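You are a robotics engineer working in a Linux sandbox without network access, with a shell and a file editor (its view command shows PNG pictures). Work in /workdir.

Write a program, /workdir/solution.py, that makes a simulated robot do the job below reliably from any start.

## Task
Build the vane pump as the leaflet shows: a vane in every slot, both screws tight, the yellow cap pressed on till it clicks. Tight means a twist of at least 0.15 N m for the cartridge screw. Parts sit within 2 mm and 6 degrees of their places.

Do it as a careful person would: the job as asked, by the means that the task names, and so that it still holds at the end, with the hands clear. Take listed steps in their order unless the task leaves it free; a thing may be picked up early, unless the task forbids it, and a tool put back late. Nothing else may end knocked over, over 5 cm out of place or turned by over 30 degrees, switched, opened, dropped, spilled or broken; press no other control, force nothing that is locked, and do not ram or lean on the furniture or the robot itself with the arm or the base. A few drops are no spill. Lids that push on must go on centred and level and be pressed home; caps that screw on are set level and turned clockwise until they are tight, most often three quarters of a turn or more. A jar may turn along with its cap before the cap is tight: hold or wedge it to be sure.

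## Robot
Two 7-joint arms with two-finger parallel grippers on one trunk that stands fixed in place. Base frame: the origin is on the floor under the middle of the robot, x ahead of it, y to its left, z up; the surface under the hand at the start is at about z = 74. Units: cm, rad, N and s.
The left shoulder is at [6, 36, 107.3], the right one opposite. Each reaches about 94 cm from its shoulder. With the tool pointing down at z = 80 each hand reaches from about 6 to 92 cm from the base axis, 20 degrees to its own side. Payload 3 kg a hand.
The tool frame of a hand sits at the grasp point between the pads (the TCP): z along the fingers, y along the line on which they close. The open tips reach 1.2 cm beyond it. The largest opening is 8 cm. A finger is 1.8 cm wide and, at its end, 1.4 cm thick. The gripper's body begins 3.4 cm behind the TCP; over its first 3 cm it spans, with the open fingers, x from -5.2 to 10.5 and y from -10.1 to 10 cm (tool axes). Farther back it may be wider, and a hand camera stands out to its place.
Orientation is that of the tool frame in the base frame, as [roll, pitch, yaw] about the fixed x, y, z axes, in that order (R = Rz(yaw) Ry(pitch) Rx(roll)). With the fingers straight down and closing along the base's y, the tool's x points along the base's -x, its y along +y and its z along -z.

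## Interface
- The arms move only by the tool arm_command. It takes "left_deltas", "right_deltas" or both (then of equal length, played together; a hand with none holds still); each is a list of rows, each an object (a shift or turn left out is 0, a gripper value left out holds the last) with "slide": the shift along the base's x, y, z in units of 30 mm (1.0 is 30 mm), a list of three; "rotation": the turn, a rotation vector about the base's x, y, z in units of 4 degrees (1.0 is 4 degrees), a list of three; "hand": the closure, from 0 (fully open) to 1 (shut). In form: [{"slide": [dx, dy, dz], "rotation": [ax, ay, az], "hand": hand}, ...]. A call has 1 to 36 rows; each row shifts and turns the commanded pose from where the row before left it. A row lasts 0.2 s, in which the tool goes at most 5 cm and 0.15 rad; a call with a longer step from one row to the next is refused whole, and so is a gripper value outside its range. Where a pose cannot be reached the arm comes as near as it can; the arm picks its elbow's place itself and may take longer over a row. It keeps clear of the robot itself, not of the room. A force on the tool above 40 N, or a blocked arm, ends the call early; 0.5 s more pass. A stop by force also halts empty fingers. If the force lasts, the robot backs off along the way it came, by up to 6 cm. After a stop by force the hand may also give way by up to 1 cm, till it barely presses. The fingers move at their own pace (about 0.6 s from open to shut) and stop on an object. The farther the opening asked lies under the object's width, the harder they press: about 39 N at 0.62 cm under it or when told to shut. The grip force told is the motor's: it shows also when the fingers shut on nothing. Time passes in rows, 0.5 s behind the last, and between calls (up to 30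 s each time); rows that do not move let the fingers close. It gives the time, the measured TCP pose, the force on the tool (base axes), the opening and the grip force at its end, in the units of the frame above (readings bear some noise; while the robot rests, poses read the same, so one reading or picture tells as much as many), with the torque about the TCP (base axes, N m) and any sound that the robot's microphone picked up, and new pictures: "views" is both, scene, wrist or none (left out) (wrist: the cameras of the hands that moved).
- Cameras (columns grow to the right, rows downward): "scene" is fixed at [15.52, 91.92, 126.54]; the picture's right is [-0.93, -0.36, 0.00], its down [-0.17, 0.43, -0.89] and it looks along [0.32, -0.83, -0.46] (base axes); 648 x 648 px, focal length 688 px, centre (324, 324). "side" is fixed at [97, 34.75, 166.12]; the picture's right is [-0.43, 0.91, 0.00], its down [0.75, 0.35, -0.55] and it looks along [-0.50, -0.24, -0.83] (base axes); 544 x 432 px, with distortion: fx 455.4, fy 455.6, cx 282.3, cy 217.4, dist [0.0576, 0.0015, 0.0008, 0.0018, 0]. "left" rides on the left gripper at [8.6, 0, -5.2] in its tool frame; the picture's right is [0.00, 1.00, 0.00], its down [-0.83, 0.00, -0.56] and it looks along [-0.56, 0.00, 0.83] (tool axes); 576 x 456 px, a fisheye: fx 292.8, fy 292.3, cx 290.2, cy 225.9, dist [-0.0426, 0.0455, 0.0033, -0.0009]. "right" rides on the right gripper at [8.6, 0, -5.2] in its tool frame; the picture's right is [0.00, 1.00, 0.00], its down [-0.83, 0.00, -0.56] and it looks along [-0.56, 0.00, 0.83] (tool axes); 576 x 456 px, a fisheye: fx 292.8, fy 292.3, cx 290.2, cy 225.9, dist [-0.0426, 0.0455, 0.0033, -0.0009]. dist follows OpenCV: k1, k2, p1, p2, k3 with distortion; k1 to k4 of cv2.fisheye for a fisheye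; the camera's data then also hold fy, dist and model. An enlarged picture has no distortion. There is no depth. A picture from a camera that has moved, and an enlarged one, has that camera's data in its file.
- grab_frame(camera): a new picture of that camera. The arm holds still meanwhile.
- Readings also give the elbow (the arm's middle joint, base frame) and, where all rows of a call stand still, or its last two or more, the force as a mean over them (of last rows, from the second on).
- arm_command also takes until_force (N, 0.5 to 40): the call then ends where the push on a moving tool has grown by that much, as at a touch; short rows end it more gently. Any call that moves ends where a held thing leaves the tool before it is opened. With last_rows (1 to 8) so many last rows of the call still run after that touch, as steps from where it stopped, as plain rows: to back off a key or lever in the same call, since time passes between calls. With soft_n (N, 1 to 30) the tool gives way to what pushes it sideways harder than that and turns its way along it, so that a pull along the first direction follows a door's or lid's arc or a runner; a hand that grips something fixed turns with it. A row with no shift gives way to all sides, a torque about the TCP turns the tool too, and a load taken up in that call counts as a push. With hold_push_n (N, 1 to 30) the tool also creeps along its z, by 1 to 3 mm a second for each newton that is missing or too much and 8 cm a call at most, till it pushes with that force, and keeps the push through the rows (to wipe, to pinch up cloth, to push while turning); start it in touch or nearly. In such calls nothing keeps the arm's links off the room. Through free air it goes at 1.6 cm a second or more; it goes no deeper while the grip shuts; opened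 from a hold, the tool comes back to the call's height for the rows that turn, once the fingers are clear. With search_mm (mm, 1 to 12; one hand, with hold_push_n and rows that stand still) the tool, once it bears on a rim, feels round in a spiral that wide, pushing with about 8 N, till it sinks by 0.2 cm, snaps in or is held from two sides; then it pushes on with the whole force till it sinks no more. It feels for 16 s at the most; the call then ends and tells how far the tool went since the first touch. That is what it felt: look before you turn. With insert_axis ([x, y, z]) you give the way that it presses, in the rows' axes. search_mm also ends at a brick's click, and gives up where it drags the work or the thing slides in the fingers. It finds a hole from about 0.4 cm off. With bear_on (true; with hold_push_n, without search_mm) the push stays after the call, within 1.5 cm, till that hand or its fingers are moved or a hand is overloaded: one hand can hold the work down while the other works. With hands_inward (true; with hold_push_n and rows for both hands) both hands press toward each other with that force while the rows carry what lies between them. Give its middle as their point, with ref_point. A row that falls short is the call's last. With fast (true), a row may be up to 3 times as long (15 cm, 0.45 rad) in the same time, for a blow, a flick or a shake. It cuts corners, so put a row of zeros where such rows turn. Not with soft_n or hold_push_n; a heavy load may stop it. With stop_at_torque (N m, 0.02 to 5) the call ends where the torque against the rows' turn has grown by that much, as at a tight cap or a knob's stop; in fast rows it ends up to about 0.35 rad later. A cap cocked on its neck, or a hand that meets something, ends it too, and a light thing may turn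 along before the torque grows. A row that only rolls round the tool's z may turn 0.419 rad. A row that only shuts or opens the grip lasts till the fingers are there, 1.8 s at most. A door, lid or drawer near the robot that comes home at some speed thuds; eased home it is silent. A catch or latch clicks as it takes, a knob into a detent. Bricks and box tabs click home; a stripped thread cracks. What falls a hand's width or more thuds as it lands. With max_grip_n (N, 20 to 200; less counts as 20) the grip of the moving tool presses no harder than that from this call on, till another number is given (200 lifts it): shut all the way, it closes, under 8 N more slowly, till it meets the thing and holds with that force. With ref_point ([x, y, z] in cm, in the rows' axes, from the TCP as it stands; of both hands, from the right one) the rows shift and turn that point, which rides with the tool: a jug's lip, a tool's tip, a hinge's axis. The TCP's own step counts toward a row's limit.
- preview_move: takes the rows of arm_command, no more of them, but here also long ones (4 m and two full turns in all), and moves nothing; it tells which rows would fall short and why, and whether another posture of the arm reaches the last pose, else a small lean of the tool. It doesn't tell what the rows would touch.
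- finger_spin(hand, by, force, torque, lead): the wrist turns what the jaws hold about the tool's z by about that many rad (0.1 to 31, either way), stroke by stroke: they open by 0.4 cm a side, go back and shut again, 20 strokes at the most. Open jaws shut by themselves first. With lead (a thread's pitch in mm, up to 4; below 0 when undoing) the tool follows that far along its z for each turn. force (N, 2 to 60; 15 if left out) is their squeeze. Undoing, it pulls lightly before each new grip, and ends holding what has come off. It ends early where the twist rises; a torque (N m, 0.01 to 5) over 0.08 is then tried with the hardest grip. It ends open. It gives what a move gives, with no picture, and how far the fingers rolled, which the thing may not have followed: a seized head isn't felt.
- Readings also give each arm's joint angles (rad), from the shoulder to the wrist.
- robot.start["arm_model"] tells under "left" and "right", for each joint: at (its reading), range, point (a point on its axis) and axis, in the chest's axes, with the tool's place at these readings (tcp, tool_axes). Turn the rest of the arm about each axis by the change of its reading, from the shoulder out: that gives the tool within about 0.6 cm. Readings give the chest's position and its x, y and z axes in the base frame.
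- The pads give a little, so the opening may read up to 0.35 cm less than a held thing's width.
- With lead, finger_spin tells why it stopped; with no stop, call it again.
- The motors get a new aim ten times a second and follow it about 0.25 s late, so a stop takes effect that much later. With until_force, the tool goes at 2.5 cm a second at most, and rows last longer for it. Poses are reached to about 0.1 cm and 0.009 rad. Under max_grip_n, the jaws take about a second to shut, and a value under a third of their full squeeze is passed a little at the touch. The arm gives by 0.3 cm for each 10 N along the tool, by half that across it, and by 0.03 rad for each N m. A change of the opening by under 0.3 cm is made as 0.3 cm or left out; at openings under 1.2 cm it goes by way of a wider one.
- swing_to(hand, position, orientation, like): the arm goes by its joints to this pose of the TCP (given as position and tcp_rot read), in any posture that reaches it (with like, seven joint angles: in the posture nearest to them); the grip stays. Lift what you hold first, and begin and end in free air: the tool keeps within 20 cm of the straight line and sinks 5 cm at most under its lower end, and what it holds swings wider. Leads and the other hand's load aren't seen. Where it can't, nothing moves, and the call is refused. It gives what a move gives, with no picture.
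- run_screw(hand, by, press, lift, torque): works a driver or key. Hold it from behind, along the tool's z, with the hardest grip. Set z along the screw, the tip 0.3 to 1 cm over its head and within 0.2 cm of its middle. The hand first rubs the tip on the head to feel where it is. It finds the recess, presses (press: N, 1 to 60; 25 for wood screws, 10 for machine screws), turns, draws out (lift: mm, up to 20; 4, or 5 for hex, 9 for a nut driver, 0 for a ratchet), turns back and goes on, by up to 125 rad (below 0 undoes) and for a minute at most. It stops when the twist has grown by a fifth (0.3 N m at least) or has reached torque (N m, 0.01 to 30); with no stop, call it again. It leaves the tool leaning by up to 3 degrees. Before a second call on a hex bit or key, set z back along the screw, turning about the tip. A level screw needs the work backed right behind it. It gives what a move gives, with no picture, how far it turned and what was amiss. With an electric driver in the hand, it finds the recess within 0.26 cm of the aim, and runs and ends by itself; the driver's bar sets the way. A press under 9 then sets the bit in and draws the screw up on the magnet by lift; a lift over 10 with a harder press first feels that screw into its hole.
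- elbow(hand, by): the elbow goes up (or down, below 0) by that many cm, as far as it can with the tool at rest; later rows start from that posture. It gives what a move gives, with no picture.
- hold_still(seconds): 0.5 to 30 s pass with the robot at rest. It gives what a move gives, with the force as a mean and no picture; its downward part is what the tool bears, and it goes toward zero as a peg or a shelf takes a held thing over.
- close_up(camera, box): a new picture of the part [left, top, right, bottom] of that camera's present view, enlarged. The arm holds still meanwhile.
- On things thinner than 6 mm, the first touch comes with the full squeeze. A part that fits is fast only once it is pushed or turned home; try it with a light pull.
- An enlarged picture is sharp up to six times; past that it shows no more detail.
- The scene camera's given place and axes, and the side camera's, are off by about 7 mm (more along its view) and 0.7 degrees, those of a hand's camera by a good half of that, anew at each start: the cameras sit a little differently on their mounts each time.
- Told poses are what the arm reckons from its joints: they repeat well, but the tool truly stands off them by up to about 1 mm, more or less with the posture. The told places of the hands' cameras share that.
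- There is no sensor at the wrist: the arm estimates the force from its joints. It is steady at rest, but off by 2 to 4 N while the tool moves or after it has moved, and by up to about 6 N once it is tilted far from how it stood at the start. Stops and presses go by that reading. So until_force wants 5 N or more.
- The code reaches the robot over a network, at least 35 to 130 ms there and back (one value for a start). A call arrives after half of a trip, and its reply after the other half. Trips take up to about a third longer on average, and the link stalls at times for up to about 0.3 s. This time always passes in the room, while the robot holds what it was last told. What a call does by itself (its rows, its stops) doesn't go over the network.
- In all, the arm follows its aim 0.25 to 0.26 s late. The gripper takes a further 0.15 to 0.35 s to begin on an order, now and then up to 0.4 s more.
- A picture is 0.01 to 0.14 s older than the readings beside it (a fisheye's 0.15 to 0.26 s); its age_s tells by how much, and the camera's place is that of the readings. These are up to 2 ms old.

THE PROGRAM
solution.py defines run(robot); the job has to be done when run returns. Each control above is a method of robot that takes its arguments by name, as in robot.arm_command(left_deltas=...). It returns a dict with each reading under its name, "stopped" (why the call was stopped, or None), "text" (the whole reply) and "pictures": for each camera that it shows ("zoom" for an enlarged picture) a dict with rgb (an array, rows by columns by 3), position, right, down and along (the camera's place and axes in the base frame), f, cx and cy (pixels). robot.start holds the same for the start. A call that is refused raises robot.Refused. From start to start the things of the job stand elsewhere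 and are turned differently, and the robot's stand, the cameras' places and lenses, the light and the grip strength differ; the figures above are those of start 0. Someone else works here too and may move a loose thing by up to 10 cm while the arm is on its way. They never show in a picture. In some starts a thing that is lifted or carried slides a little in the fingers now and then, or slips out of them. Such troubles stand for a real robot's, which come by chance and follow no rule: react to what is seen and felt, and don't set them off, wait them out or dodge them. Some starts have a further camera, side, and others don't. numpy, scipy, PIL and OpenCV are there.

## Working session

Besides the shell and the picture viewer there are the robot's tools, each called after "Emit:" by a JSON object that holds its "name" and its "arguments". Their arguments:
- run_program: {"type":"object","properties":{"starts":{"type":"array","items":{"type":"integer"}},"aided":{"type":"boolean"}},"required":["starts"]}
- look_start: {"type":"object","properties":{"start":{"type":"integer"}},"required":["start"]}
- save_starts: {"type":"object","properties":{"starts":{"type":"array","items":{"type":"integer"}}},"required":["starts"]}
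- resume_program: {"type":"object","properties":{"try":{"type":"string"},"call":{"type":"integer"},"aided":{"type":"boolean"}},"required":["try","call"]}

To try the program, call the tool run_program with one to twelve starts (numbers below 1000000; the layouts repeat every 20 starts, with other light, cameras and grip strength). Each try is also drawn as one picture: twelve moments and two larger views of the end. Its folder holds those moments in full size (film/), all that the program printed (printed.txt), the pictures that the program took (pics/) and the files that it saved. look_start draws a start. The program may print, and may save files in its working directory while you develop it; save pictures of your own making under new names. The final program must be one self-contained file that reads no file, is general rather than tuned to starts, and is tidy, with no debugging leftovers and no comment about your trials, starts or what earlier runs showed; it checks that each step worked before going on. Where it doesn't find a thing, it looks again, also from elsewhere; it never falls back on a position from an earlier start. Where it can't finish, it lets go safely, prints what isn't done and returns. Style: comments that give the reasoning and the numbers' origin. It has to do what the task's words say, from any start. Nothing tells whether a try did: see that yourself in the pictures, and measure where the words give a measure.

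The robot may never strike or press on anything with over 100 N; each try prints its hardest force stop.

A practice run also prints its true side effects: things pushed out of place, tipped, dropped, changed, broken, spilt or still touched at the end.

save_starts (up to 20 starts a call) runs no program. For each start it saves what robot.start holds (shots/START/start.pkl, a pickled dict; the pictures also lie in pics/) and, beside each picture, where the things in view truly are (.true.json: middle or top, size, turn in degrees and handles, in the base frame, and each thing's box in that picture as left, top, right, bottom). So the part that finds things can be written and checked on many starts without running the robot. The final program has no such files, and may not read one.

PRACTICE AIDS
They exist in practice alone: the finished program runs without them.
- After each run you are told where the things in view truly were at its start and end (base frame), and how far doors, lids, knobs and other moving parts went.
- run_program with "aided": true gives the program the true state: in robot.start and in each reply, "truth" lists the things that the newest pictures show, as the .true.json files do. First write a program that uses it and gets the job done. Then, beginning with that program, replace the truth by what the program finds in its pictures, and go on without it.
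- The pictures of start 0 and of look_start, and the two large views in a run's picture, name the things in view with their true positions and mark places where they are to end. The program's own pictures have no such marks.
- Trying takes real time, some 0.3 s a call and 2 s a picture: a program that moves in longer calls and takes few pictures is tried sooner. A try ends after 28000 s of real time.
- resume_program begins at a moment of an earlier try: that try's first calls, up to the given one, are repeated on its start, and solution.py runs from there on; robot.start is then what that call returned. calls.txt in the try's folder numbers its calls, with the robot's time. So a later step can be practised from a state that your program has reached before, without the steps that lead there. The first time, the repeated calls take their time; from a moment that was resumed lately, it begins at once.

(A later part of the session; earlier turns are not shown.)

```bash
cd /workdir; cat src/00_head.py src/10_geom.py src/20_shapes.py src/30_view.py
```

```text
"""Builds the vane pump in the leaflet's order: two pins, ring, rotor, ten vanes, plate, bush,
two screws, which are then tightened with the key, and last the cap.

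All seeing is done with the hands' cameras. Wide pictures find the things by colour and outline;
enlarged ones give each part's pose by a fit of its edges. The parts fit within about a millimetre,
so each camera's mount is measured first, and the pump is measured again just before each part goes in.

One hand works at a time while the other waits aside. A step is: look at the part, take it, see how
it sits in the fingers, lower it by feel, let go, and see that it shows in its seat. A check that
fails raises Trouble. The step then begins anew from what the cameras show: a part that was moved
or has fallen is looked for, stood up if need be, and taken again.

Units are cm, rad and N, in the robot's base frame.
"""
from collections import namedtuple
from functools import lru_cache
from itertools import product

import cv2
import numpy as np
from scipy.optimize import differential_evolution, least_squares
from scipy.spatial.transform import Rotation

PI = np.pi
TABLE = 74.0                      # height of the bench top, from the task
UP = np.array([0.0, 0.0, 1.0])


# ---------------------------------------------------------------- geometry

def turn(vector):
    return Rotation.from_rotvec(vector).as_matrix()


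def turn_between(a, b):
    """The rotation vector (base axes) that takes orientation a to b."""
    return Rotation.from_matrix(b @ a.T).as_rotvec()


def about_z(angle):
    return turn([0, 0, angle])


def tool_axes(yaw, tilt=0.0):
    """Fingers down, the camera on the side opposite to `yaw`; tilt > 0 lifts the camera."""
    return about_z(yaw) @ turn([0, tilt, 0]) @ np.diag([-1.0, 1.0, -1.0])


def wrap(angle, period=2 * PI):
    return (angle + period / 2) % period - period / 2


def heading(angle):
    return np.array([np.cos(angle), np.sin(angle), 0.0])


def at_height(point, z):
    return np.array([point[0], point[1], z], float)


def apart(a, b):
    """Distance as seen from above."""
    return float(np.hypot(a[0] - b[0], a[1] - b[1]))


def polar(radius, degrees, z=0.0):
    return radius * heading(np.radians(degrees)) + z * UP


class Pose:
    """A place `p` and axes `R`; `a * b` is b given in a's frame."""

    def __init__(self, p=(0, 0, 0), R=np.eye(3)):
        self.p, self.R = np.array(p, float), R

    def __mul__(self, other):
        return Pose(self.out(other.p), self.R @ other.R)

    def inverse(self):
        return Pose(-self.p @ self.R, self.R.T)

    def out(self, points):
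        return np.asarray(points) @ self.R.T + self.p

    def into(self, points):
        return (np.asarray(points) - self.p) @ self.R

    def raised(self, height):
        return Pose(self.p + height * UP, self.R)

    @property
    def yaw(self):
        return float(np.arctan2(self.R[1, 0], self.R[0, 0]))

    @property
    def lean(self):
        return float(np.arccos(np.clip(self.R[2, 2], -1, 1)))


def standing(point, yaw=0.0):
    return Pose(point, about_z(yaw))


def block(x, y, z, counts):
    return np.stack(np.meshgrid(*(np.linspace(*ends, n) for ends, n in zip((x, y, z), counts))), -1).reshape(-1, 3)


# ---------------------------------------------------------------- the parts' shapes
# Sizes are in cm, measured on enlarged pictures of the parts. A part's frame has its origin in
# the middle of its foot, z up and x along the long axis of the pump's flange. An edge is a row
# of points, each with its direction. Rims are given where the top face meets the chamfer.

def arc(radius, z, count, centre=(0, 0), start=0.0, end=2 * PI):
    a = start + (np.arange(count) + 0.5) / count * (end - start)
    return np.stack([centre[0] + radius * np.cos(a), centre[1] + radius * np.sin(a), z + 0 * a,
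                     -np.sin(a), np.cos(a), 0 * a], axis=1)


def line(a, b, count):
    a, b = np.array(a, float), np.array(b, float)
    t = (np.arange(count)[:, None] + 0.8) / (count + 0.6)
    return np.hstack([a + t * (b - a), np.tile((b - a) / np.linalg.norm(b - a), (count, 1))])


def placed(edges, pose):
    return np.hstack([pose.out(edges[:, :3]), edges[:, 3:] @ pose.R.T])


class Shape:
    """What a camera sees of a part: fixed edges, and the outlines of its round pieces.

    rounds are cylinders (radius, z0, z1) about z; boxes are (hx, hy, z0, z1). Both hide
    what lies behind them. period is the turn about z after which the part looks the same.
    """

    def __init__(self, edges=(), rounds=(), boxes=(), outlined=False, period=0.0):
        self.edges, self.rounds, self.boxes = list(edges), rounds, boxes
        self.outlined, self.period = outlined, period

    def contains(self, points):
        r, z = np.hypot(points[..., 0], points[..., 1]), points[..., 2]
        inside = np.zeros(z.shape, bool)
        for radius, z0, z1 in self.rounds:
            inside |= (r < radius - 0.02) & (z > z0 + 0.02) & (z < z1 - 0.02)
        for hx, hy, z0, z1 in self.boxes:
            inside |= ((abs(points[..., 0]) < hx - 0.01) & (abs(points[..., 1]) < hy - 0.01)
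                       & (z > z0) & (z < z1 - 0.01))
        return inside

    def seen(self, view, pose):
        """The edges that this view shows of the part at `pose`, in the part's frame."""
        eye = pose.into(view.camera().p)
        edges = list(self.edges)
        for radius, z0, z1 in self.rounds if self.outlined else ():
            side, away = np.arctan2(eye[1], eye[0]), np.hypot(eye[0], eye[1])
            if away > 1.5 * radius:
                for a in side + np.arccos(radius / away) * np.array([-1, 1]):
                    foot = radius * heading(a)
                    edges.append(line(foot + z0 * UP, foot + z1 * UP, int(2 + 5 * (z1 - z0))))
        edges = np.vstack(edges)
        rays = eye - edges[:, :3]
        rays /= np.linalg.norm(rays, axis=1, keepdims=True)
        track = edges[:, None, :3] + rays[:, None] * np.geomspace(0.1, 9, 40)[:, None]
        hidden = self.contains(track) | view.in_fingers(pose.out(track))
        return edges[~hidden.any(axis=1) & view.shows(pose.out(edges[:, :3]))]


BOLT_CIRCLE = 3.6
PIN_ANGLES, SCREW_ANGLES = (66, 246), (114, 294)      # the leaflet's pins go in the wider holes
FACE = 3.6                                            # the body's top face over its foot
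THICK = 2.2                                           # height of ring, rotor, vanes and plate
DISC = 0.78                                           # the plate's disc, round its hub
PIN_LONG, BUSH_TALL, CAP_TALL = 3.8, 2.0, 1.2
SHANK, HEAD = 4.0, 0.8                                # M8 x 40 socket screws


def bolt_holes(z, pin_radius, screw_radius):
    return [arc(radius, z, 12, polar(BOLT_CIRCLE, a))
            for radius, angles in ((pin_radius, PIN_ANGLES), (screw_radius, SCREW_ANGLES))
            for a in angles]


def ports(z, inner, outer, half, angles):
    edges = []
    for a in angles:
        edges += [arc(r, z, 5, (0, 0), *np.radians([a - half, a + half])) for r in (inner, outer)]
        edges += [line(polar(inner, b, z), polar(outer, b, z), 2) for b in (a - half, a + half)]
    return edges


def rotor_slots(z):
    one = np.vstack([line((1.345, y, z), (2.6, y, z), 4) for y in (-0.304, 0.304)]
                    + [line((1.345, -0.3, z), (1.345, 0.3, z), 2), arc(2.625, z, 4, (0, 0), 0.15, 0.48)])
    return [placed(one, standing((0, 0, 0), k * PI / 5)) for k in range(10)]


def rotor_bore(z):
    return ([arc(0.92, z, 10, (0, 0), a - 0.8, a + 0.8) for a in (0, PI)]
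            + [line((-0.55, y, z), (0.55, y, z), 10) for y in (-0.72, 0.72)])


def ring_top(z):
    oval = arc(1, z, 48) * [3.245, 2.868, 1, 3.245, 2.868, 1]
    return [arc(4.355, z, 48), oval] + bolt_holes(z, 0.503, 0.503)


def rectangle(hx, hy, z, counts):
    return ([line((-hx, y, z), (hx, y, z), counts[0]) for y in (-hy, hy)]
            + [line((x, -hy, z), (x, hy, z), counts[1]) for x in (-hx, hx)])


def handle():
    """The key's T-handle: a box of 7.6 x 1.6 x 2 cm with 4 mm chamfers, 8 cm over its tip."""
    edges = rectangle(3.4, 0.4, 10, (14, 3)) + rectangle(3.4, 0.4, 8, (14, 3))
    corners = [(3.4, 0.8), (3.8, 0.4), (3.8, -0.4), (3.4, -0.8)]
    corners += [(-x, -y) for x, y in corners]
    for a, b in zip(corners, corners[1:] + corners[:1]):
        edges += [line((*a, z), (*b, z), int(2 + 1.8 * apart(a, b))) for z in (8.4, 9.6)]
        edges.append(line((*a, 8.4), (*a, 9.6), 3))
    return edges


SHAFT = [(0.87, FACE, 5.7), (0.5, 5.7, 7.8)]          # with two flats up to 5.7, then round
SHAFT_TOP = arc(0.444, 7.8, 12)
BODY = Shape([arc(4.45, FACE, 48), SHAFT_TOP] + bolt_holes(FACE, 0.48, 0.42)
             + ports(FACE, 2.115, 2.6, 16.8, (45, 135, 225, 315)), SHAFT, period=PI)
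RING = Shape(ring_top(THICK), period=PI)
ROTOR = Shape(rotor_slots(THICK) + rotor_bore(THICK), period=PI)
PLATE = Shape([arc(4.39, DISC, 48), arc(1.72, THICK, 24), arc(1.013, THICK, 20)]
              + bolt_holes(DISC, 0.479, 0.479), [(1.75, DISC, THICK)], period=PI)
BUSH_TOP = Shape([arc(1.27, BUSH_TALL, 32), arc(0.635, BUSH_TALL, 20)])
BUSH = Shape(BUSH_TOP.edges + [arc(1.3, BUSH_TALL - 0.25, 16), arc(0.87, 0, 24), arc(0.6, 0, 16)],
             [(0.88, 0, BUSH_TALL - 0.25), (1.3, BUSH_TALL - 0.25, BUSH_TALL)], outlined=True)
CAP = Shape([arc(2.14, CAP_TALL - 0.08, 40), arc(2.14, 0, 40), arc(1.95, 0, 40)],
            [(2.14, 0, CAP_TALL - 0.08)], outlined=True)
PIN = Shape([arc(0.28, PIN_LONG, 12), arc(0.4, PIN_LONG - 0.12, 12), arc(0.4, 0.12, 12), arc(0.28, 0, 12)],
            [(0.4, 0.12, PIN_LONG - 0.12)], outlined=True)
PIN_IN_HOLE = Shape([arc(0.28, PIN_LONG, 16), arc(0.4, PIN_LONG - 0.12, 16)],
                    [(0.4, 1.9, PIN_LONG - 0.12)], outlined=True)
VANE_TOP = rectangle(0.56, 0.15, THICK, (8, 6)) + rectangle(0.6, 0.2, THICK - 0.05, (8, 6))
VANE_IN_RACK = Shape(VANE_TOP, boxes=[(0.6, 0.2, 0, THICK - 0.05)], period=PI)
VANE = Shape(VANE_TOP + rectangle(0.6, 0.2, 0.05, (8, 8))
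             + [line((x, y, 0), (x, y, THICK), 8) for x in (-0.57, 0.57) for y in (-0.2, 0.2)],
             boxes=[(0.56, 0.2, 0.05, THICK - 0.05)], period=PI)
SCREW = Shape([arc(0.62, SHANK + HEAD, 20), arc(0.65, SHANK, 20), arc(0.25, 0, 10)],
              [(0.38, 0.3, SHANK), (0.65, SHANK, SHANK + HEAD)], outlined=True)
SCREW_HEAD = Shape(SCREW.edges[:2], SCREW.rounds[1:], outlined=True)
HANDLE = [(3.4, 0.4, 8.02, 9.98), (3.4, 0.79, 8.4, 9.6), (3.6, 0.6, 8.3, 9.7), (3.79, 0.4, 8.4, 9.6)]
KEY_IN_HOLE = Shape(handle(), boxes=HANDLE, period=PI)
KEY = Shape(handle() + [arc(0.3, 0, 12), arc(0.65, 6.95, 16)], [(0.32, 0, 6.85), (0.65, 6.95, 8)], HANDLE,
            outlined=True, period=PI)

# The pump as it looks from above at its stages, in the body's frame.
PUMP_WITH_RING = Shape(ring_top(FACE + THICK) + [SHAFT_TOP], SHAFT, period=PI)
PUMP_WITH_ROTOR = Shape(rotor_slots(FACE + THICK) + [SHAFT_TOP], SHAFT, period=PI)
DECK = FACE + THICK + DISC                            # the plate's disc, on which the screws bear
PUMP_WITH_PLATE = Shape([arc(4.39, DECK, 48), arc(1.72, FACE + 2 * THICK, 24)] + bolt_holes(DECK, 0.479, 0.479),
                        [(1.75, DECK, FACE + 2 * THICK)], period=PI)
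PUMP_CLOSED = Shape([arc(4.39, DECK, 48)] + bolt_holes(DECK, 0.479, 0.479)[:2], [(2.14, DECK, 8.7)], period=PI)


# ---------------------------------------------------------------- seeing

# Where a hand's camera nominally sits, in tool axes (from the task). Its true mount is off by a
# few mm and is measured at each start: six numbers, a shift and a turn.
CAMERA = Pose([8.6, 0, -5.2], turn([0, -np.arcsin(0.5624), 0]) @ about_z(PI / 2))
TIP = 1.2                         # the fingers reach this far beyond the TCP


def pixels(lens, rays):
    """Where rays (camera axes) fall in a picture, be it a fisheye's or an enlarged one."""
    if lens.get("model") == "fisheye":
        r = np.hypot(rays[..., 0], rays[..., 1]) + 1e-9
        t = np.minimum(np.arctan2(r, rays[..., 2]), 1.3)
        scale = t * np.polyval([*lens["dist"][::-1], 1], t * t) / r
    else:
        scale = 1 / np.maximum(rays[..., 2], 1e-3)
    focal = [lens["f"], lens.get("fy", lens["f"])]
    return rays[..., :2] * scale[..., None] * focal + [lens["cx"] - 0.5, lens["cy"] - 0.5]


def ramp(x, low, high):
    return np.clip((x - low) / (high - low), 0, 1)


def colours(rgb):
    """How far each pixel is of each colour, 0 to 1. Log ratios of the channels, less those of the
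    green bench in the same picture, don't depend on the light, the shade or the camera's cast."""
    log = np.log(cv2.GaussianBlur(rgb.astype(np.float32), (0, 0), 0.8) + 8)
    green, blue = log[..., 1] - log[..., 0], log[..., 2] - log[..., 1]
    sample = (green > 0.14) & (blue < 0.15) & (rgb[..., 1] > 50)
    if sample.any():
        green, blue = green - np.median(green[sample]), blue - np.median(blue[sample])
    around = np.log(cv2.medianBlur(np.ascontiguousarray(rgb[..., 1]), 41) + 8.0, dtype=np.float32)
    bluish, reddish = ramp(blue, 0.2, 0.35), ramp(-green, 0.45, 0.6)
    dark = ramp(around - log.max(axis=2), 0.45, 0.85) * (1 - bluish)
    yellowish, fiery = ramp(-blue, 0.1, 0.22), ramp(-green, 0.8, 0.9)
    pale = ramp(-green, 0.08, 0.15)
    return {"bench": (1 - pale) * (1 - yellowish) * (1 - ramp(blue, 0.08, 0.16)) * (1 - dark),
            "grey": np.maximum(pale * (1 - yellowish) * (1 - reddish) * (1 - bluish), dark),
            "warm": yellowish * (1 - fiery), "orange": yellowish * fiery,
            "red": reddish * (1 - yellowish), "blue": bluish, "dark": dark}


class View:
    """A picture of a hand's camera, with the tool's pose at that moment."""

    def __init__(self, picture, tool, mount, opening):
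        self.lens, self.tool, self.mount, self.opening = picture, tool, mount, opening
        self.rgb = picture["rgb"]
        # The square root evens out the grain between dark and bright parts.
        self.tone = cv2.GaussianBlur(np.sqrt(self.rgb.astype(np.float32) + 4), (0, 0), 1.0)
        self.colours = colours(self.rgb)
        # What is neither bench, rack nor pump body. Bare steel mirrors their colours in places.
        self.stuff = 1 - self.colours["bench"] - self.colours["blue"] - self.colours["red"]

    def camera(self):
        return self.tool * Pose(CAMERA.p + self.mount[:3], turn(self.mount[3:]) @ CAMERA.R)

    def project(self, points):
        return pixels(self.lens, self.camera().into(points))

    def shows(self, points):
        uv = self.project(points)
        return ((uv > 4) & (uv < np.array(self.rgb.shape[1::-1]) - 5)).all(axis=-1)

    def sample(self, image, points):
        uv = self.project(points).astype(np.float32)
        return cv2.remap(image, uv[..., 0], uv[..., 1], cv2.INTER_LINEAR, borderMode=cv2.BORDER_REPLICATE)

    def in_fingers(self, points):
        x, y, z = np.moveaxis(self.tool.into(points), -1, 0)
        out = abs(y) - self.opening / 2
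        flare = np.maximum(-z - 0.5, 0)
        return (abs(x) < 1.05) & (z < TIP + 0.1) & (out > 0.02) & (out < 1.5 + flare)

    def pixels_per_cm(self, point):
        return self.lens["f"] / np.linalg.norm(point - self.camera().p)


def flat_grid(centre, half, step):
    """Points of a level square; the first index runs along x, the second along y."""
    a = np.arange(-round(half / step), round(half / step) + 1) * step
    x, y = np.meshgrid(a, a, indexing="ij")
    return np.asarray(centre) + np.stack([x, y, 0 * x], axis=-1)


def edge_field(view, grid):
    """Edges on a level plane as (cos, sin) of their doubled direction: bright on dark counts as
    dark on bright, since the metal's shade changes with the view. Strong edges saturate at 1."""
    image = view.sample(view.tone, grid)
    gx, gy = cv2.Scharr(image, -1, 0, 1) / 32, cv2.Scharr(image, -1, 1, 0) / 32
    field = np.dstack([(gy * gy - gx * gx).sum(axis=2), (-2 * gx * gy).sum(axis=2)])
    field *= (view.shows(grid) / ((gx * gx + gy * gy).sum(axis=2) + 0.04))[..., None]
    return cv2.GaussianBlur(field.astype(np.float32), (0, 0), 1.0)


def search(view, shape, guess, span, turns=(0.0,), count=3):
    """The best few poses within `span` cm of the guess, over the given turns about the vertical.
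    Edges alone would take a shadow and a highlight for a pin, so its colour counts as well."""
    eye = view.camera().p
    edges = shape.seen(view, guess)
    if len(edges) < 8:
        return []
    plane = np.median(guess.out(edges[:, :3])[:, 2])
    pivot = guess.out(np.mean([edge[:, 2].mean() for edge in shape.edges]) * UP)
    centre = eye + (pivot - eye) * (plane - eye[2]) / (pivot[2] - eye[2])

    def flatten(points):
        return (eye + (points - eye) * ((plane - eye[2]) / (points[:, 2:] - eye[2])) - centre)[:, :2]

    reach = 1.15 * np.linalg.norm(flatten(guess.out(edges[:, :3])), axis=1).max() + 0.4
    step = np.clip(reach / 70, 0.035, 0.08)
    half = int(reach / step)
    grid = flat_grid(centre, (half + int(span / step)) * step, step)
    field, found = np.dstack([edge_field(view, grid), view.sample(view.stuff, grid)]), []
    for angle in turns:
        pose = Pose(pivot + about_z(angle) @ (guess.p - pivot), about_z(angle) @ guess.R)
        world = placed(shape.seen(view, pose) if angle else edges, pose)
        if len(world) < 8:
            continue
        at = flatten(world[:, :3])
        along = flatten(world[:, :3] + 0.01 * world[:, 3:]) - at
        doubled = 2 * np.arctan2(along[:, 1], along[:, 0])
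        cell = np.clip(np.rint(at / step).astype(np.int32) + half, 0, 2 * half)
        lines, inside = np.zeros((2 * half + 1, 2 * half + 1, 2)), np.zeros((2 * half + 1, 2 * half + 1))
        np.add.at(lines, tuple(cell.T), np.stack([np.cos(doubled), np.sin(doubled)], axis=1))
        cv2.fillConvexPoly(inside, cv2.convexHull(cell[:, ::-1].copy()), 1)
        border = cv2.dilate(inside, np.ones((9, 9))) - inside
        template = np.dstack([lines / max(len(world), len(edges)), (inside / inside.sum() - border / border.sum()) / 2])
        score = cv2.matchTemplate(field, template.astype(np.float32), cv2.TM_CCORR)
        best = np.unravel_index(score.argmax(), score.shape)
        shift = (np.array(best) - len(score) // 2) * step
        found.append((score.max(), angle, Pose(pose.p + [*shift, 0], pose.R)))
    kept = []
    for score, angle, pose in sorted(found, key=lambda item: -item[0]):
        if len(kept) < count and all(abs(angle - other) > 0.2 for other, _ in kept):
            kept.append((angle, pose))
    return [pose for _, pose in kept]


def nearest_edges(view, edges, window):
    """For each model point, the picture's edge across it within `window` pixels:
    its pixel, the direction across, and a weight that is 0 where there is none."""
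    uv = view.project(edges[:, :3])
    along = view.project(edges[:, :3] + 0.01 * edges[:, 3:]) - uv
    along /= np.linalg.norm(along, axis=1, keepdims=True) + 1e-12
    across = along[:, ::-1] * [1, -1]
    steps = np.arange(-window - 1, window + 1.1, 0.5)
    profile = 0
    for aside in (-2, 0, 2):
        at = (uv[:, None] + steps[:, None] * across[:, None] + aside * along[:, None]).astype(np.float32)
        profile += cv2.remap(view.tone, at[..., 0], at[..., 1], cv2.INTER_LINEAR,
                             borderMode=cv2.BORDER_REPLICATE) / 3
    slope, steps = np.linalg.norm(profile[:, 2:] - profile[:, :-2], axis=2), steps[1:-1]
    peak = (slope[:, 1:-1] >= slope[:, :-2]) & (slope[:, 1:-1] > slope[:, 2:])
    merit = peak * np.minimum(slope[:, 1:-1], 0.6) * np.exp(-0.5 * (steps[1:-1] / (0.6 * window)) ** 2)
    rows, best = np.arange(len(uv)), merit.argmax(axis=1) + 1
    before, top, after = (slope[rows, best + k] for k in (-1, 0, 1))
    offset = steps[best] + 0.25 * (before - after) / np.minimum(before - 2 * top + after, -1e-9)
    weight = (merit.max(axis=1) > 0) * (top > 0.15) * np.minimum(top / 0.6, 1)
    return uv + np.where(weight > 0, offset, 0)[:, None] * across, across, weight


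def agreement(view, shape, pose):
    """The share of the shape's edges that the picture shows within 0.35 mm of their places."""
    edges = shape.seen(view, pose)
    if len(edges) < 8:
        return 0.0
    edges, scale = placed(edges, pose), view.pixels_per_cm(pose.p)
    at, across, weight = nearest_edges(view, edges, max(3, 0.1 * scale))
    miss = abs(((view.project(edges[:, :3]) - at) * across).sum(axis=1))
    return float(np.mean(np.minimum(2 * weight, 1) * (miss < max(1.0, 0.035 * scale))))


def refine(view, shape, pose, spread, axes=np.eye(3), windows=(0.14, 0.08, 0.04)):
    """Pull the shape onto the picture's edges. `spread` is how far it may be off: three shifts
    and three turns along `axes`, 0 for what is known."""
    spread, scale = np.array(spread, float), view.pixels_per_cm(pose.p)
    free, x = spread > 0, np.zeros(np.count_nonzero(spread))

    def moved(x):
        change = np.zeros(6)
        change[free] = x * spread[free]
        return Pose(pose.p + axes @ change[:3], turn(axes @ change[3:]) @ pose.R)

    for window in windows:
        edges = shape.seen(view, moved(x))
        if len(edges) < 8:
            break
        window = max(2.0, window * scale)
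        at, across, weight = nearest_edges(view, placed(edges, moved(x)), window)

        def misses(x):
            miss = ((view.project(moved(x).out(edges[:, :3])) - at) * across).sum(axis=1)
            return np.concatenate([miss * weight, x])

        x = least_squares(misses, x, loss="cauchy", f_scale=max(window / 4, 0.6), max_nfev=6).x
    return moved(x)


def locate(view, shape, guess, span, swing=None, rise=0.0):
    """The pose and agreement of a part within `span` of the guess, turned by up to `swing` from it
    (any way if left out). It is at the guess's height, or with `rise` about that much off it."""
    period = shape.period if abs(guess.R[2, 2]) > 0.9 else 2 * PI
    swing = period / 2 if swing is None else swing
    turns = np.arange(-int(swing / 0.05), int(swing / 0.05) + 1) * 0.05
    spread = [0.5, 0.5, rise, rise / 30, rise / 30, 0.2 if period else 0]
    windows = (0.25, 0.2, 0.14, 0.08, 0.04) if rise else (0.14, 0.08, 0.04)
    poses = [refine(view, shape, pose, spread, windows=windows) for pose in search(view, shape, guess, span, turns)]
    return max([(pose, agreement(view, shape, pose)) for pose in poses] + [(guess, 0.0)], key=lambda item: item[1])


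def height_of(view, shape, pose, heights):
    """Which of these heights over `pose` the part has, and its agreement there. Seen aslant, a
    small part that is higher looks like one that is nearer, so its place has to be known."""
    merits = [agreement(view, shape, refine(view, shape, pose.raised(height), [0.03, 0.03, 0, 0, 0, 0],
                                            windows=(0.06, 0.04))) for height in heights]
    smooth = np.convolve(np.pad(merits, 1, "edge"), [0.3, 0.4, 0.3], "valid")
    best = int(np.argmax(smooth - 0.1 * np.abs(heights)))
    return float(heights[best]), merits[best]


def fit_mount(views, shape, poses):
    """The camera mount under which all views of one part on the bench agree on its pose.
    Sets the mount that the views share; returns the part's pose and the least agreement."""
    mount = views[0].mount
    middle = np.mean([pose.p for pose in poses], axis=0)
    x = np.concatenate([mount, middle[:2], [poses[0].yaw]])
    spread = np.array([0.4] * 3 + [0.008] * 3 + [9, 9, 9])         # the task's mounting errors
    for window in (3, 4, 3):
        seen = [shape.seen(view, pose) for view, pose in zip(views, poses)]
        found = [nearest_edges(view, placed(edges, pose), window)
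                 for view, edges, pose in zip(views, seen, poses)]

        def misses(x):
            mount[:] = x[:6]
            pose = standing([x[6], x[7], TABLE], x[8])
            rows = [((view.project(pose.out(edges[:, :3])) - at) * across).sum(axis=1) * weight
                    for view, edges, (at, across, weight) in zip(views, seen, found)]
            return np.concatenate(rows + [x[:6] / spread[:6]])

        x = least_squares(misses, x, loss="soft_l1", x_scale=spread, max_nfev=20).x
        mount[:] = x[:6]
        pose = standing([x[6], x[7], TABLE], x[8])
        poses = [refine(view, shape, pose, [0.5, 0.5, 0, 0, 0, 0.2]) for view in views]
    return pose, max(apart(pose.p, other.p) for other in poses)
```

```bash
cd /workdir; cat src/60_parts.py src/70_bench.py
```

```text
# ---------------------------------------------------------------- the parts and how to hold them

# shape:  its edges when it stands free
# solids: (radius, half thickness or None if round, bottom, top) of the pieces that make it up
# grips:  (distance from its axis, angle in degrees, what the jaws read, a cost) of places to grip it upright
# tips:   how high over its foot the finger tips are then
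Kind = namedtuple("Kind", "shape solids grips tips")


def all_round(width):
    return [(0, degrees, width, 0) for degrees in range(0, 180, 18)]


KINDS = {
    "pin": Kind(PIN, [(0.4, None, 0, PIN_LONG)], all_round(0.7), 2.3),
    # The ring is wider than the jaws open: one finger goes into its bore.
    "ring": Kind(RING, [(4.4, None, 0, THICK)],
                 [(3.77, 0, 1.25, 0), (3.77, 180, 1.25, 0), (3.585, 90, 1.6, 0.4), (3.585, 270, 1.6, 0.4)], 1.1),
    # Rotor, vane and bush are held by their top only, as the fingers can't follow them in.
    "rotor": Kind(ROTOR, [(2.7, None, 0, THICK)], all_round(5.35), 1.25),
    "vane": Kind(VANE, [(0.6, 0.2, 0, THICK)], [(0, 90, 0.35, 0), (0, 0, 1.15, 20)], 1.4),
    "plate": Kind(PLATE, [(4.4, None, 0, DISC), (2.12, None, DISC, 1.45), (1.8, None, 1.45, THICK)],
                  all_round(4.18), 0.95),
    "bush": Kind(BUSH, [(0.88, None, 0, 1.75), (1.3, None, 1.75, BUSH_TALL)], all_round(2.55), 1.3),
    "screw": Kind(SCREW, [(0.39, None, 0.1, SHANK), (0.65, None, SHANK, SHANK + HEAD)], all_round(1.25), SHANK + 0.2),
    "cap": Kind(CAP, [(2.14, None, 0, CAP_TALL)], all_round(4.18), 0.25),
    "key": Kind(KEY, [(0.33, None, 0, 6.85), (0.65, None, 6.85, 8), (3.8, 0.8, 8, 10)], [(0, 90, 1.57, 0)], 8.1),
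}
ROUND_ABOUT = np.radians(np.arange(0, 360, 18))
# In rack or holder: what shows of a part, and how high its foot is over the bench.
RACKED = {"pin": (PIN_IN_HOLE, 0.6), "vane": (VANE_IN_RACK, 0.5), "key": (KEY_IN_HOLE, 0.6)}
# The other ways in which a part comes to rest: the lean of its axis, and its turn about the axis.
# Screw and bush slope as they lie, being thicker at the top; the key lies level on its heavy handle.
RESTS = {"pin": [(PI / 2, 0)], "vane": [(PI / 2, PI / 2), (PI / 2, 0)], "bush": [(PI / 2 - 0.235, 0), (PI, 0)],
         "screw": [(PI / 2 - 0.068, 0)], "key": [(PI / 2, PI / 2), (PI, 0)], "cap": [(PI / 2, 0), (PI, 0)]}
PRONE = ("screw", "key")          # these don't stand on their tips
# These are so wide that they stay leaning on the pump when they fall on it: radius and height of their top rims.
DISCS = {"ring": (4.355, THICK), "plate": (4.39, DISC), "rotor": (2.625, THICK)}

# With the fingers at the bench, the hand can tilt 0.92 rad with the camera up and 0.65 rad with
# it down. So what lies is taken at nearly the first tilt, and stands when the hand has the second.
STEEP, SWING = 0.86, 1.51
# Grips across a part that isn't upright: how far from its foot, the tilts, and a cost.
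# A vane's width may lie between the very edges of the pads.
ACROSS = {"screw": [(SHANK + HEAD / 2, (0, 0.3, 0.75), 0), (2.7, (0, 0.3), 1), (1.3, (0, 0.3, 0.6), 2)],
          "pin": [(3.1, (0, 0.3, 0.75, STEEP), 0), (1.9, (0, 0.3), 0), (0.3, (0, 0.6), 1)],
          "vane": [(1.8, (0.6, STEEP), 0), (1.1, (0, 0.3), 0), (-0.2, (0, 0.3), 1.5), (2.4, (0, 0.3), 1.5)],
          "bush": [(1.87, (0, 0.3, 0.75, STEEP), 0), (0.3, (0, STEEP), 1)],
          "cap": [(0.6, (0, 0.3, 0.75, STEEP), 0)],
          "key": [(5.2, (0, 0.3, 0.75), 0), (2.5, (0, 0.3, 0.75), 1)]}

# width: what the jaws will read; opening: how wide they come down
Grip = namedtuple("Grip", "tool width opening cost")


def tool_at(tips, yaw, tilt):
    """The tool's pose with the finger tips' lowest corner as low as `tips`, and their middle over it."""
    R = tool_axes(yaw, tilt)
    return Pose(tips - TIP * R[:, 2] + 0.9 * abs(np.sin(tilt)) * UP, R)


@lru_cache(maxsize=None)
def corners(solid):
    radius, half, bottom, top = solid
    if half is None:
        return np.vstack([arc(radius, z, 16, start=-PI / 16, end=31 * PI / 16)[:, :3] for z in (bottom, top)])
    return block((-radius, radius), (-half, half), (bottom, top), (3, 2, 2))


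class Part:
    """A loose part. `known` is "exactly" after a close look, "roughly" for one that shows but
    fits no resting pose (it leans on something), and None where it has to be looked for."""

    def __init__(self, name, pose, racked=False, known=None, failed=()):
        self.name, self.kind = name, KINDS[name]
        self.pose, self.racked, self.known = pose, racked, known
        self.failed = list(failed)    # (side, tool pose) of grips that came to nothing
        self.origin = self.middle()   # where it was last taken from

    @property
    def upright(self):
        return self.pose.lean < 0.4

    @property
    def ready(self):
        """Whether it can go into the pump in one grip. A lying screw can: it is turned up on the way."""
        return self.known == "exactly" and (self.upright or self.name == "screw")

    @property
    def shape(self):
        return RACKED[self.name][0] if self.racked else self.kind.shape

    @property
    def length(self):
        return self.kind.solids[-1][3]

    @property
    def centre(self):
        """Its middle in its own frame. Of the key, the handle is what shows from afar."""
        return (9 if self.name == "key" else self.length / 2) * UP

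    def middle(self):
        return self.pose.out(self.centre)

    def size(self):
        if self.name == "key":
            return 4.0 if self.upright else 8.0
        return max(np.hypot(solid[0], self.length / 2) for solid in self.kind.solids)

    def outline(self):
        """Points on its surface, in its own frame."""
        return np.vstack([corners(solid) for solid in self.kind.solids])

    def bottom(self):
        return float(self.pose.out(self.outline())[:, 2].min())

    def resting(self, R):
        """Its pose in orientation R with its middle over the origin and its lowest point at z = 0."""
        return Pose(at_height(-R @ self.centre, -(self.outline() @ R[2]).min()), R)

    def rests(self):
        leans = [(0, 0)] * (self.name not in PRONE) + RESTS.get(self.name, [])
        return [self.resting(turn([0, lean, 0]) @ about_z(spin)) for lean, spin in leans]

    def flipped(self):
        return self.pose * Pose(self.length * UP, turn([PI, 0, 0]))

    def likenesses(self):
        """Poses in which it looks the same: pin and vane end for end, round things upside down turned."""
        if self.pose.lean > 2.6:
            angles = np.arange(0, 2 * PI, self.shape.period or PI / 4)
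            return [self.pose * standing((0, 0, 0), angle) for angle in angles]
        return [self.pose] + [self.flipped()] * (self.name in ("pin", "vane"))

    def bearing(self):
        """The way in which its top points, seen from above; upside down, a way fixed in the part."""
        x, y, _ = self.pose.R[:, 2] if self.pose.lean < 2.6 else -self.pose.R[:, 1]
        return float(np.arctan2(y, x))

    def stood_up(self):
        """Its orientations when turned toward upright as far as one grip allows, the best first.
        One upside down gets only onto its side, and may be left to fall the last bit."""
        swings = (self.pose.lean, SWING) if self.pose.lean < 1.6 else (SWING, SWING - 0.12)
        if self.name == "cap" and self.pose.lean < 2:         # past its balance it sinks flat by itself
            swings = (1.3, 1.25)
        return [turn(swing * heading(self.bearing() - PI / 2)) @ self.pose.R for swing in swings]

    def posts(self):
        """Upright cylinders (x, y, radius, top) that enclose it."""
        posts = []
        for solid in self.kind.solids:
            radius, half, bottom, top = solid
            half = half or radius
            highest, inset = self.pose.out(corners(solid))[:, 2].max(), min(half, (top - bottom) / 2)
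            counts = (int(1.5 * (radius - half) / half) + 1, 1, 1 if self.upright else 6)
            centres = block((half - radius, radius - half), (0, 0), (bottom + inset, top - inset), counts)
            posts += [(x, y, half, highest) for x, y, _ in self.pose.out(centres)]
        return posts

    def width(self, way, station=None):
        """What the jaws read when they close this way on it, `station` from its foot."""
        points = np.vstack([corners(solid) for solid in self.kind.solids
                            if station is None or solid[2] - 0.9 < station < solid[3] + 0.9])
        return float(np.ptp(self.pose.out(points) @ way)) - 0.06

    def grips(self):
        """The ways to take it. A tilt gets past obstacles and farther out."""
        ways = []
        if self.upright or self.name in DISCS:
            tilts = (0,) if self.name == "key" else (0, 0.3, -0.2, 0.6) + (0.8,) * (not self.upright)
            for radius, degrees, width, cost in self.kind.grips:
                point = polar(radius, degrees, self.kind.tips)
                ways += [(self.pose * tool_at(point, np.radians(degrees + side), tilt), width, cost + 12 * abs(tilt))
                         for side in (-90, 90) for tilt in tilts]
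        else:
            places = [(station, 0, 0, tilts, cost) for station, tilts, cost in ACROSS[self.name]]
            if self.name == "key":                        # by an end of its handle
                places += [(9, aside, PI / 2, (0, 0.3), 2) for aside in (-2.6, 2.6)]
            elif self.pose.lean < 2.6:                    # by its ends, also off centre beside an obstacle
                places += [(self.length / 2, aside, PI / 2, (0, 0.3, 0.6), 2 + abs(aside))
                           for aside in (0, -0.6, 0.6, -1, 1) if abs(aside) < self.kind.solids[-1][0] + 0.41]
            bearing, floor = self.bearing(), max(self.bottom(), TABLE)
            for station, aside, angle, tilts, cost in places:
                across = self.pose.R[:, 0] if self.name == "key" else heading(bearing + PI / 2)
                point = self.pose.out(station * UP) + aside * across
                point[2] = max(point[2] - 0.6, floor + 0.08)
                width = self.width(heading(bearing + angle + PI / 2), None if angle and self.name != "key" else station)
                # The shift brings the low corner of a tilted pad, not its middle, to the part.
                ways += [(tool_at(point - 0.45 * np.sin(2 * tilt) * heading(yaw), yaw, tilt), width, cost + tilt)
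                         for yaw in bearing + angle + np.array([0, PI]) for tilt in tilts]
        spare = 2.2 if self.known == "roughly" else 1.2
        # The hand comes straight down, so the jaws had best close along a level line.
        return [Grip(tool, width, min(width + spare, 8), cost + 20 * abs(tool.R[2, 1])) for tool, width, cost in ways]

    def turned(self, angle):
        """The part as it would be if turned about its middle. Jaws that come askew turn it so."""
        pivot = standing(self.middle())
        return Part(self.name, pivot * standing((0, 0, 0), angle) * pivot.inverse() * self.pose,
                    known="exactly", failed=self.failed)

    def failures_at(self, point):
        return sum(apart(tool.p, point) < self.size() + 1.5 for _, tool in self.failed)


def let_go_at(width):
    """Jaws open by at least 3 mm, and go to openings under 1.2 cm by way of wider ones."""
    return max(width + 0.55, 1.25)


def clearance(posts, points):
    """How far the points are from every post (x, y, radius, top)."""
    low, high = points.min(axis=0), points.max(axis=0)
    near = posts[(posts[:, :2] + posts[:, 2:3] > low[:2] - 3).all(axis=1)
                 & (posts[:, :2] - posts[:, 2:3] < high[:2] + 3).all(axis=1) & (posts[:, 3] > low[2] - 3)]
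    beside = np.hypot(points[:, :1] - near[:, 0], points[:, 1:2] - near[:, 1]) - near[:, 2]
    return np.maximum(beside, points[:, 2:] - near[:, 3]).min(initial=3)


def room_for(posts, tool, opening):
    """What is left round the hand beyond a margin of 0.5 mm at the fingers and 5 mm elsewhere.
    The bench's height is known exactly, so half of that margin does there."""
    fingers, hand = (tool.out(points) for points in hand_points(opening))
    if fingers[:, 2].min() < TABLE + 0.04 or hand[:, 2].min() < TABLE + 0.25:
        return -np.inf
    return min(clearance(posts, fingers) - 0.05, (clearance(posts, hand) - 0.5) / 2)


# ---------------------------------------------------------------- the bench and the two arms over it

HIGH = TABLE + 39                 # over everything on the bench, the leaflet too
VANE_PLACES = [(x, 0, 0.5) for x in 4.2 * np.arange(-2, 3)]          # feet, in a rack's frame
PIN_PLACES = [(x, 0, 0.6) for x in 4.4 * np.arange(-1.5, 2)]
PIN_RACK_TOP, HOLDER_TOP = 2.35, 3.6
STOCK = {"body": 1, "rack": 3, "key": 1, "plate": 1, "ring": 1, "rotor": 1, "cap": 1, "bush": 1, "screw": 2}
GOOD = 0.45                       # a true fit agrees by 0.55 to 1, a false one of a large part by under 0.3

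# What a hand holds: `held` is the part's pose in the tool's frame.
Load = namedtuple("Load", "arm part held width")


class Bench:
    """What stands where, and moves that keep clear of it."""

    def __init__(self, robot):
        self.readings = dict(robot.start)
        self.arms = [Arm(robot, self.readings, side) for side in ("left", "right")]
        self.postures = [(arm.aim, arm.read("joint angles")) for arm in self.arms]
        self.pump, self.fitted = None, []         # the body's pose; (name, pose in its frame) of what is on it
        self.parts, self.load = [], None
        self.racks, self.leaflet, self.holder = [], None, None
        self.edge, self.area = None, None

    # -------- obstacles

    def rack_posts(self):
        posts = []
        for index, rack in enumerate(self.racks):
            half, radius, top = (8.6, 1.05, 1.7) if index else (7.0, 1.4, PIN_RACK_TOP)
            rows = [(x, radius, top) for x in np.linspace(-half, half, 25)]
            rows += [(side * (half + 1.9), 0.9, 0.7) for side in (-1, 1)]             # lugs with bolts
            posts += [(*rack.out([x, 0, 0])[:2], radius, TABLE + top) for x, radius, top in rows]
        return posts

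    def flange_posts(self):
        rows = [(0, 4.9)]
        rows += [(side * x, radius) for side in (-1, 1) for x, radius in ((2.2, 3.9), (4.2, 2.8), (6.1, 1.8))]
        return [(*self.pump.out([x, 0, 0])[:2], radius, TABLE + 1.5) for x, radius in rows] if self.pump else []

    def other_posts(self, without=None):
        posts = [post for part in self.parts if part is not without for post in part.posts()]
        if self.pump:
            posts += [(*self.pump.p[:2], radius, TABLE + top) for radius, _, top in [(4.5, 0, FACE)] + SHAFT]
            posts += [post for name, seat in self.fitted for post in Part(name, self.pump * seat).posts()]
        if self.holder:
            posts.append((*self.holder.p[:2], 2.6, TABLE + HOLDER_TOP))
        if self.leaflet:
            board = block((1, LEAFLET_DEEP), (-LEAFLET_WIDE / 2 + 0.5, LEAFLET_WIDE / 2 - 0.5), (0, 0), (10, 22, 1))
            posts += [(*self.leaflet.out(p)[:2], 1.4, TABLE + p[0] / LEAFLET_DEEP * LEAFLET_TALL + 0.5) for p in board]
        return posts

    def posts(self, without=None):
        """Everything on the bench as upright cylinders (x, y, radius, top)."""
        back = [(self.edge + BACK + 8, y, 8, HIGH - 4) for y in range(-96, 97, 4)]
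        return np.array(self.rack_posts() + self.flange_posts() + self.other_posts(without) + back)

    # -------- moving

    def carried(self, arm):
        """Points on what this hand holds, in tool axes."""
        holds = self.load and self.load.arm is arm
        return self.load.held.out(self.load.part.outline()) if holds else np.zeros((0, 3))

    def first_free(self, arm, tools):
        """The first of these poses that the arm reaches and has room in, or None."""
        posts, opening = self.posts(), arm.read("opening")
        return next((tool for tool in tools if arm.reaches(tool) and room_for(posts, tool, opening) > 0.5), None)

    def park(self, arm):
        goal = Pose([32, 62 * arm.sign, HIGH - 2], tool_axes(0.7 * arm.sign))
        if np.linalg.norm(arm.aim.p - goal.p) > 2:
            arm.move(Pose(at_height(arm.aim.p, HIGH - 2), arm.aim.R))
            arm.move(goal)

    def unwind(self, arm):
        """Bring an arm whose elbow has got into a corner back to the posture that it began in."""
        pose, joints = self.postures[arm.sign < 0]
        arm.move(Pose(at_height(arm.aim.p, HIGH), arm.aim.R))
        arm.call("swing_to", hand=arm.side, position=at_height(pose.p, HIGH).tolist(),
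                 orientation=Rotation.from_matrix(pose.R).as_euler("xyz").tolist(), like=list(joints))
        arm.aim = arm.pose()

    def travel(self, arm, goal, opening=None):
        """Go to the goal on the lowest level on which the hand and its load clear everything by 2 cm."""
        self.park(self.arms[arm.sign > 0])
        posts = self.posts()
        points = np.vstack([*hand_points(max(arm.read("opening"), opening or 0)), self.carried(arm)])

        def clear(pose):
            return min(clearance(posts, pose.out(points)), pose.out(points)[:, 2].min() - TABLE) > 2

        for last in (False, True):
            for z in np.append(np.arange(min(arm.aim.p[2], goal.p[2]), HIGH, 2.5), HIGH):
                ends = [pose.raised(max(z - pose.p[2], 0)) for pose in (arm.aim, goal)]
                if all(map(clear, arm.track(*ends, 2.0))):
                    break
            if arm.move(*ends, goal, opening=opening):
                return
            if self.readings["stopped"]:
                raise Trouble(self.readings["stopped"])
            if last:
                arm.missed.append(goal)
                raise Trouble(f"the {arm.side} arm doesn't get where it is sent")
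            self.unwind(arm)

    # -------- looking

    def survey(self, wider):
        """Wide pictures of the whole bench; the wider round also looks from other places."""
        places = [(48, 44, 0.3), (64, 44, 0.1), (64, 14, 0.1), (48, 14, 0.3)]
        if wider:
            places += [(38, 26, 0.3), (56, 0, 0.2), (70, 28, 0.1), (60, 58, 0.1), (38, 56, 0.3)]
        views = []
        for arm in self.arms:
            self.park(self.arms[arm.sign > 0])
            arm.move(Pose(at_height(arm.aim.p, HIGH), arm.aim.R))
            for x, y, tilt in places:
                arm.move(Pose([x, y * arm.sign, HIGH], tool_axes(0, tilt)))
                views.append(arm.look_round())
        return views

    def take_stock(self, views):
        """Note what the survey shows. Returns whether that is everything."""
        bench, other = bench_map(views)
        self.leaflet = find_leaflet(bench, other)
        self.edge, self.area = work_area(bench)
        found = [spot for view in views for spot in spots(view, SPOTS) if on_map(self.area, spot.pose.p)]
        found = sort_out(found, STOCK)
        # The pins' rack is the short one: 16.4 cm against 19.
        self.racks = [spot.pose for spot in sorted(found, key=lambda spot: spot.length) if spot.kind == "rack"]
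        self.parts = []
        for spot in found:
            if spot.kind == "body":
                self.pump = self.pump or spot.pose
            elif spot.kind == "key":
                self.holder = spot.pose.raised(RACKED["key"][1])
                self.parts.append(Part("key", self.holder, racked=True))
            elif spot.kind in KINDS:
                part = Part(spot.kind, spot.pose)
                part.pose = spot.pose * part.rests()[0]
                self.parts.append(part)
        return len(found) == sum(STOCK.values())

    def look_down(self, arm, point, radius, height=17.0, aslant=False):
        """An enlarged picture from nearly straight above, or aslant from a side with a free sight,
        as far as the arm can take that."""
        posts, azimuth, poses = self.posts(), arm.azimuth(point), []
        height += self.carried(arm)[:, 2].max(initial=0)
        slants = [(0, 8), (0, 16), (0, 0)] if aslant else [(0.3, 0), (0, 0), (0, 8), (0, 16)]
        for lift, (tilt, back), turned in product((0, 6, 12), slants, (0, 0.7, -0.7, 1.4, -1.4, 2.1, -2.1)):
            R = tool_axes(azimuth + turned, tilt)
            eye = point + (height + lift) * UP - (1 + back + 10 * (0.3 - tilt)) * heading(azimuth + turned)
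            pose = Pose(eye - R @ CAMERA.p, R)
            if arm.reaches(pose) and room_for(posts, pose, 8) > 1:
                if not aslant or clearance(posts, np.linspace(point, eye, 30)[5:]) > 0.8:
                    poses = [pose]
                    break
                poses.append(pose)
        if not poses:
            raise Trouble("there is no place to look from")
        self.travel(arm, poses[0])
        return arm.look(point, radius)

    def nearer_arm(self, point):
        return min(self.arms, key=lambda arm: apart(arm.shoulder, point))

    def calibrate(self, arm):
        """Measure the camera's mount: a known part has to come out in one place, seen from all sides,
        from far and from near. The body serves best; an arm that is far from it takes plate or ring."""
        targets = [(BODY, self.pump, FACE, 0)]
        targets += [(part.shape, part.pose, THICK, 10) for part in self.parts if part.name in ("plate", "ring")]
        shape, pose, top, _ = min(targets, key=lambda t: max(apart(arm.shoulder, t[1].p), 60) + t[3])
        # Till the mount is known, the part may seem a centimetre higher or lower than it is.
        view = self.look_down(arm, pose.out(top * UP), 11)
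        pose, merit = max((locate(view, shape, pose.raised(off), 6, rise=0.5) for off in (0, -0.5, 0.5, -1, 1)),
                          key=lambda fit: fit[1])
        views, poses = [], []
        point, azimuth = at_height(pose.p, TABLE + top), arm.azimuth(pose.p)
        for yaw, height, aside in ((0, 16, (4, 6, 0)), (1.5, 8, (0, 0, 0)), (0, 5.5, (0, 0, 0)),
                                   (-1.5, 8, (0, 0, 0)), (-2.4, 15, (2, -6, 0)), (-3.0, 7, (0, 0, 0))):
            yaw = azimuth + yaw * arm.sign
            place = point + height * UP + about_z(yaw) @ aside
            tool = self.first_free(arm, [Pose(place + lift * UP - shy * heading(azimuth), tool_axes(yaw))
                                         for shy in (0, 3, 6) for lift in (0, 3, 6)])
            if tool is not None and merit > 0.4:
                self.travel(arm, tool)
                view = arm.look(point, 6.5)
                guesses = [standing(at_height(point, pose.p[2] + off), pose.yaw) for off in (0, -0.4, 0.4)]
                seen, agrees = max((locate(view, shape, guess, 2.2, 0.05, rise=0.5) for guess in guesses),
                                   key=lambda fit: fit[1])
                if agrees > 0.4:
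                    pose = seen
                    views.append(view)
                    poses.append(seen)
        if len(views) < 4:
            raise Trouble("the part to measure the camera on wasn't seen")
        pose, scatter = fit_mount(views, shape, poses)
        if scatter > 0.3:
            arm.mount[:] = 0
            raise Trouble("the part to measure the camera on has moved")
        if shape is BODY:
            self.pump = pose

    def find_racked(self):
        """Measure each rack by what stands in it. A vane stands in every place of their two racks;
        of the pins' four holes two are empty, and the rack's blue tells a hole from a pin's top."""
        for index, rack in enumerate(self.racks):
            name, places, count = ("vane", VANE_PLACES, 5) if index else ("pin", PIN_PLACES, 2)
            view, found = self.look_down(self.nearer_arm(rack.p), rack.out(3 * UP), 10, 20), []
            for place in places:
                part = Part(name, rack * Pose(place), racked=True)
                pose, merit = locate(view, part.shape, part.pose, 1.4, 0.05)
                blue = view.sample(view.colours["blue"], flat_grid(pose.out(part.length * UP), 0.1, 0.1)).mean()
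                found.append((merit - blue, place, pose.p - part.pose.p))
            _, filled, shifts = zip(*sorted(found, key=lambda fit: -fit[0])[:count])
            self.racks[index] = Pose(rack.p + np.median(shifts, axis=0), rack.R)
            self.parts += [Part(name, self.racks[index] * Pose(place), True, "exactly") for place in filled]
        key = next(part for part in self.parts if part.name == "key")
        pose, merit = locate(self.look_down(self.nearer_arm(key.pose.p), key.middle(), 6.5), key.shape, key.pose, 2.2)
        if merit > GOOD:
            self.holder = key.pose = pose

    def prepare(self):
        self.pump = None
        views = self.survey(wider=False)
        if not self.take_stock(views):
            views += self.survey(wider=True)
            self.take_stock(views)
        if self.pump is None or self.holder is None or len(self.racks) < 3:
            raise Trouble("the body, the key or a rack wasn't seen")
        for arm in self.arms[::-1]:
            if not arm.mount.any():
                self.calibrate(arm)
        self.take_stock(views)
        self.find_racked()
```

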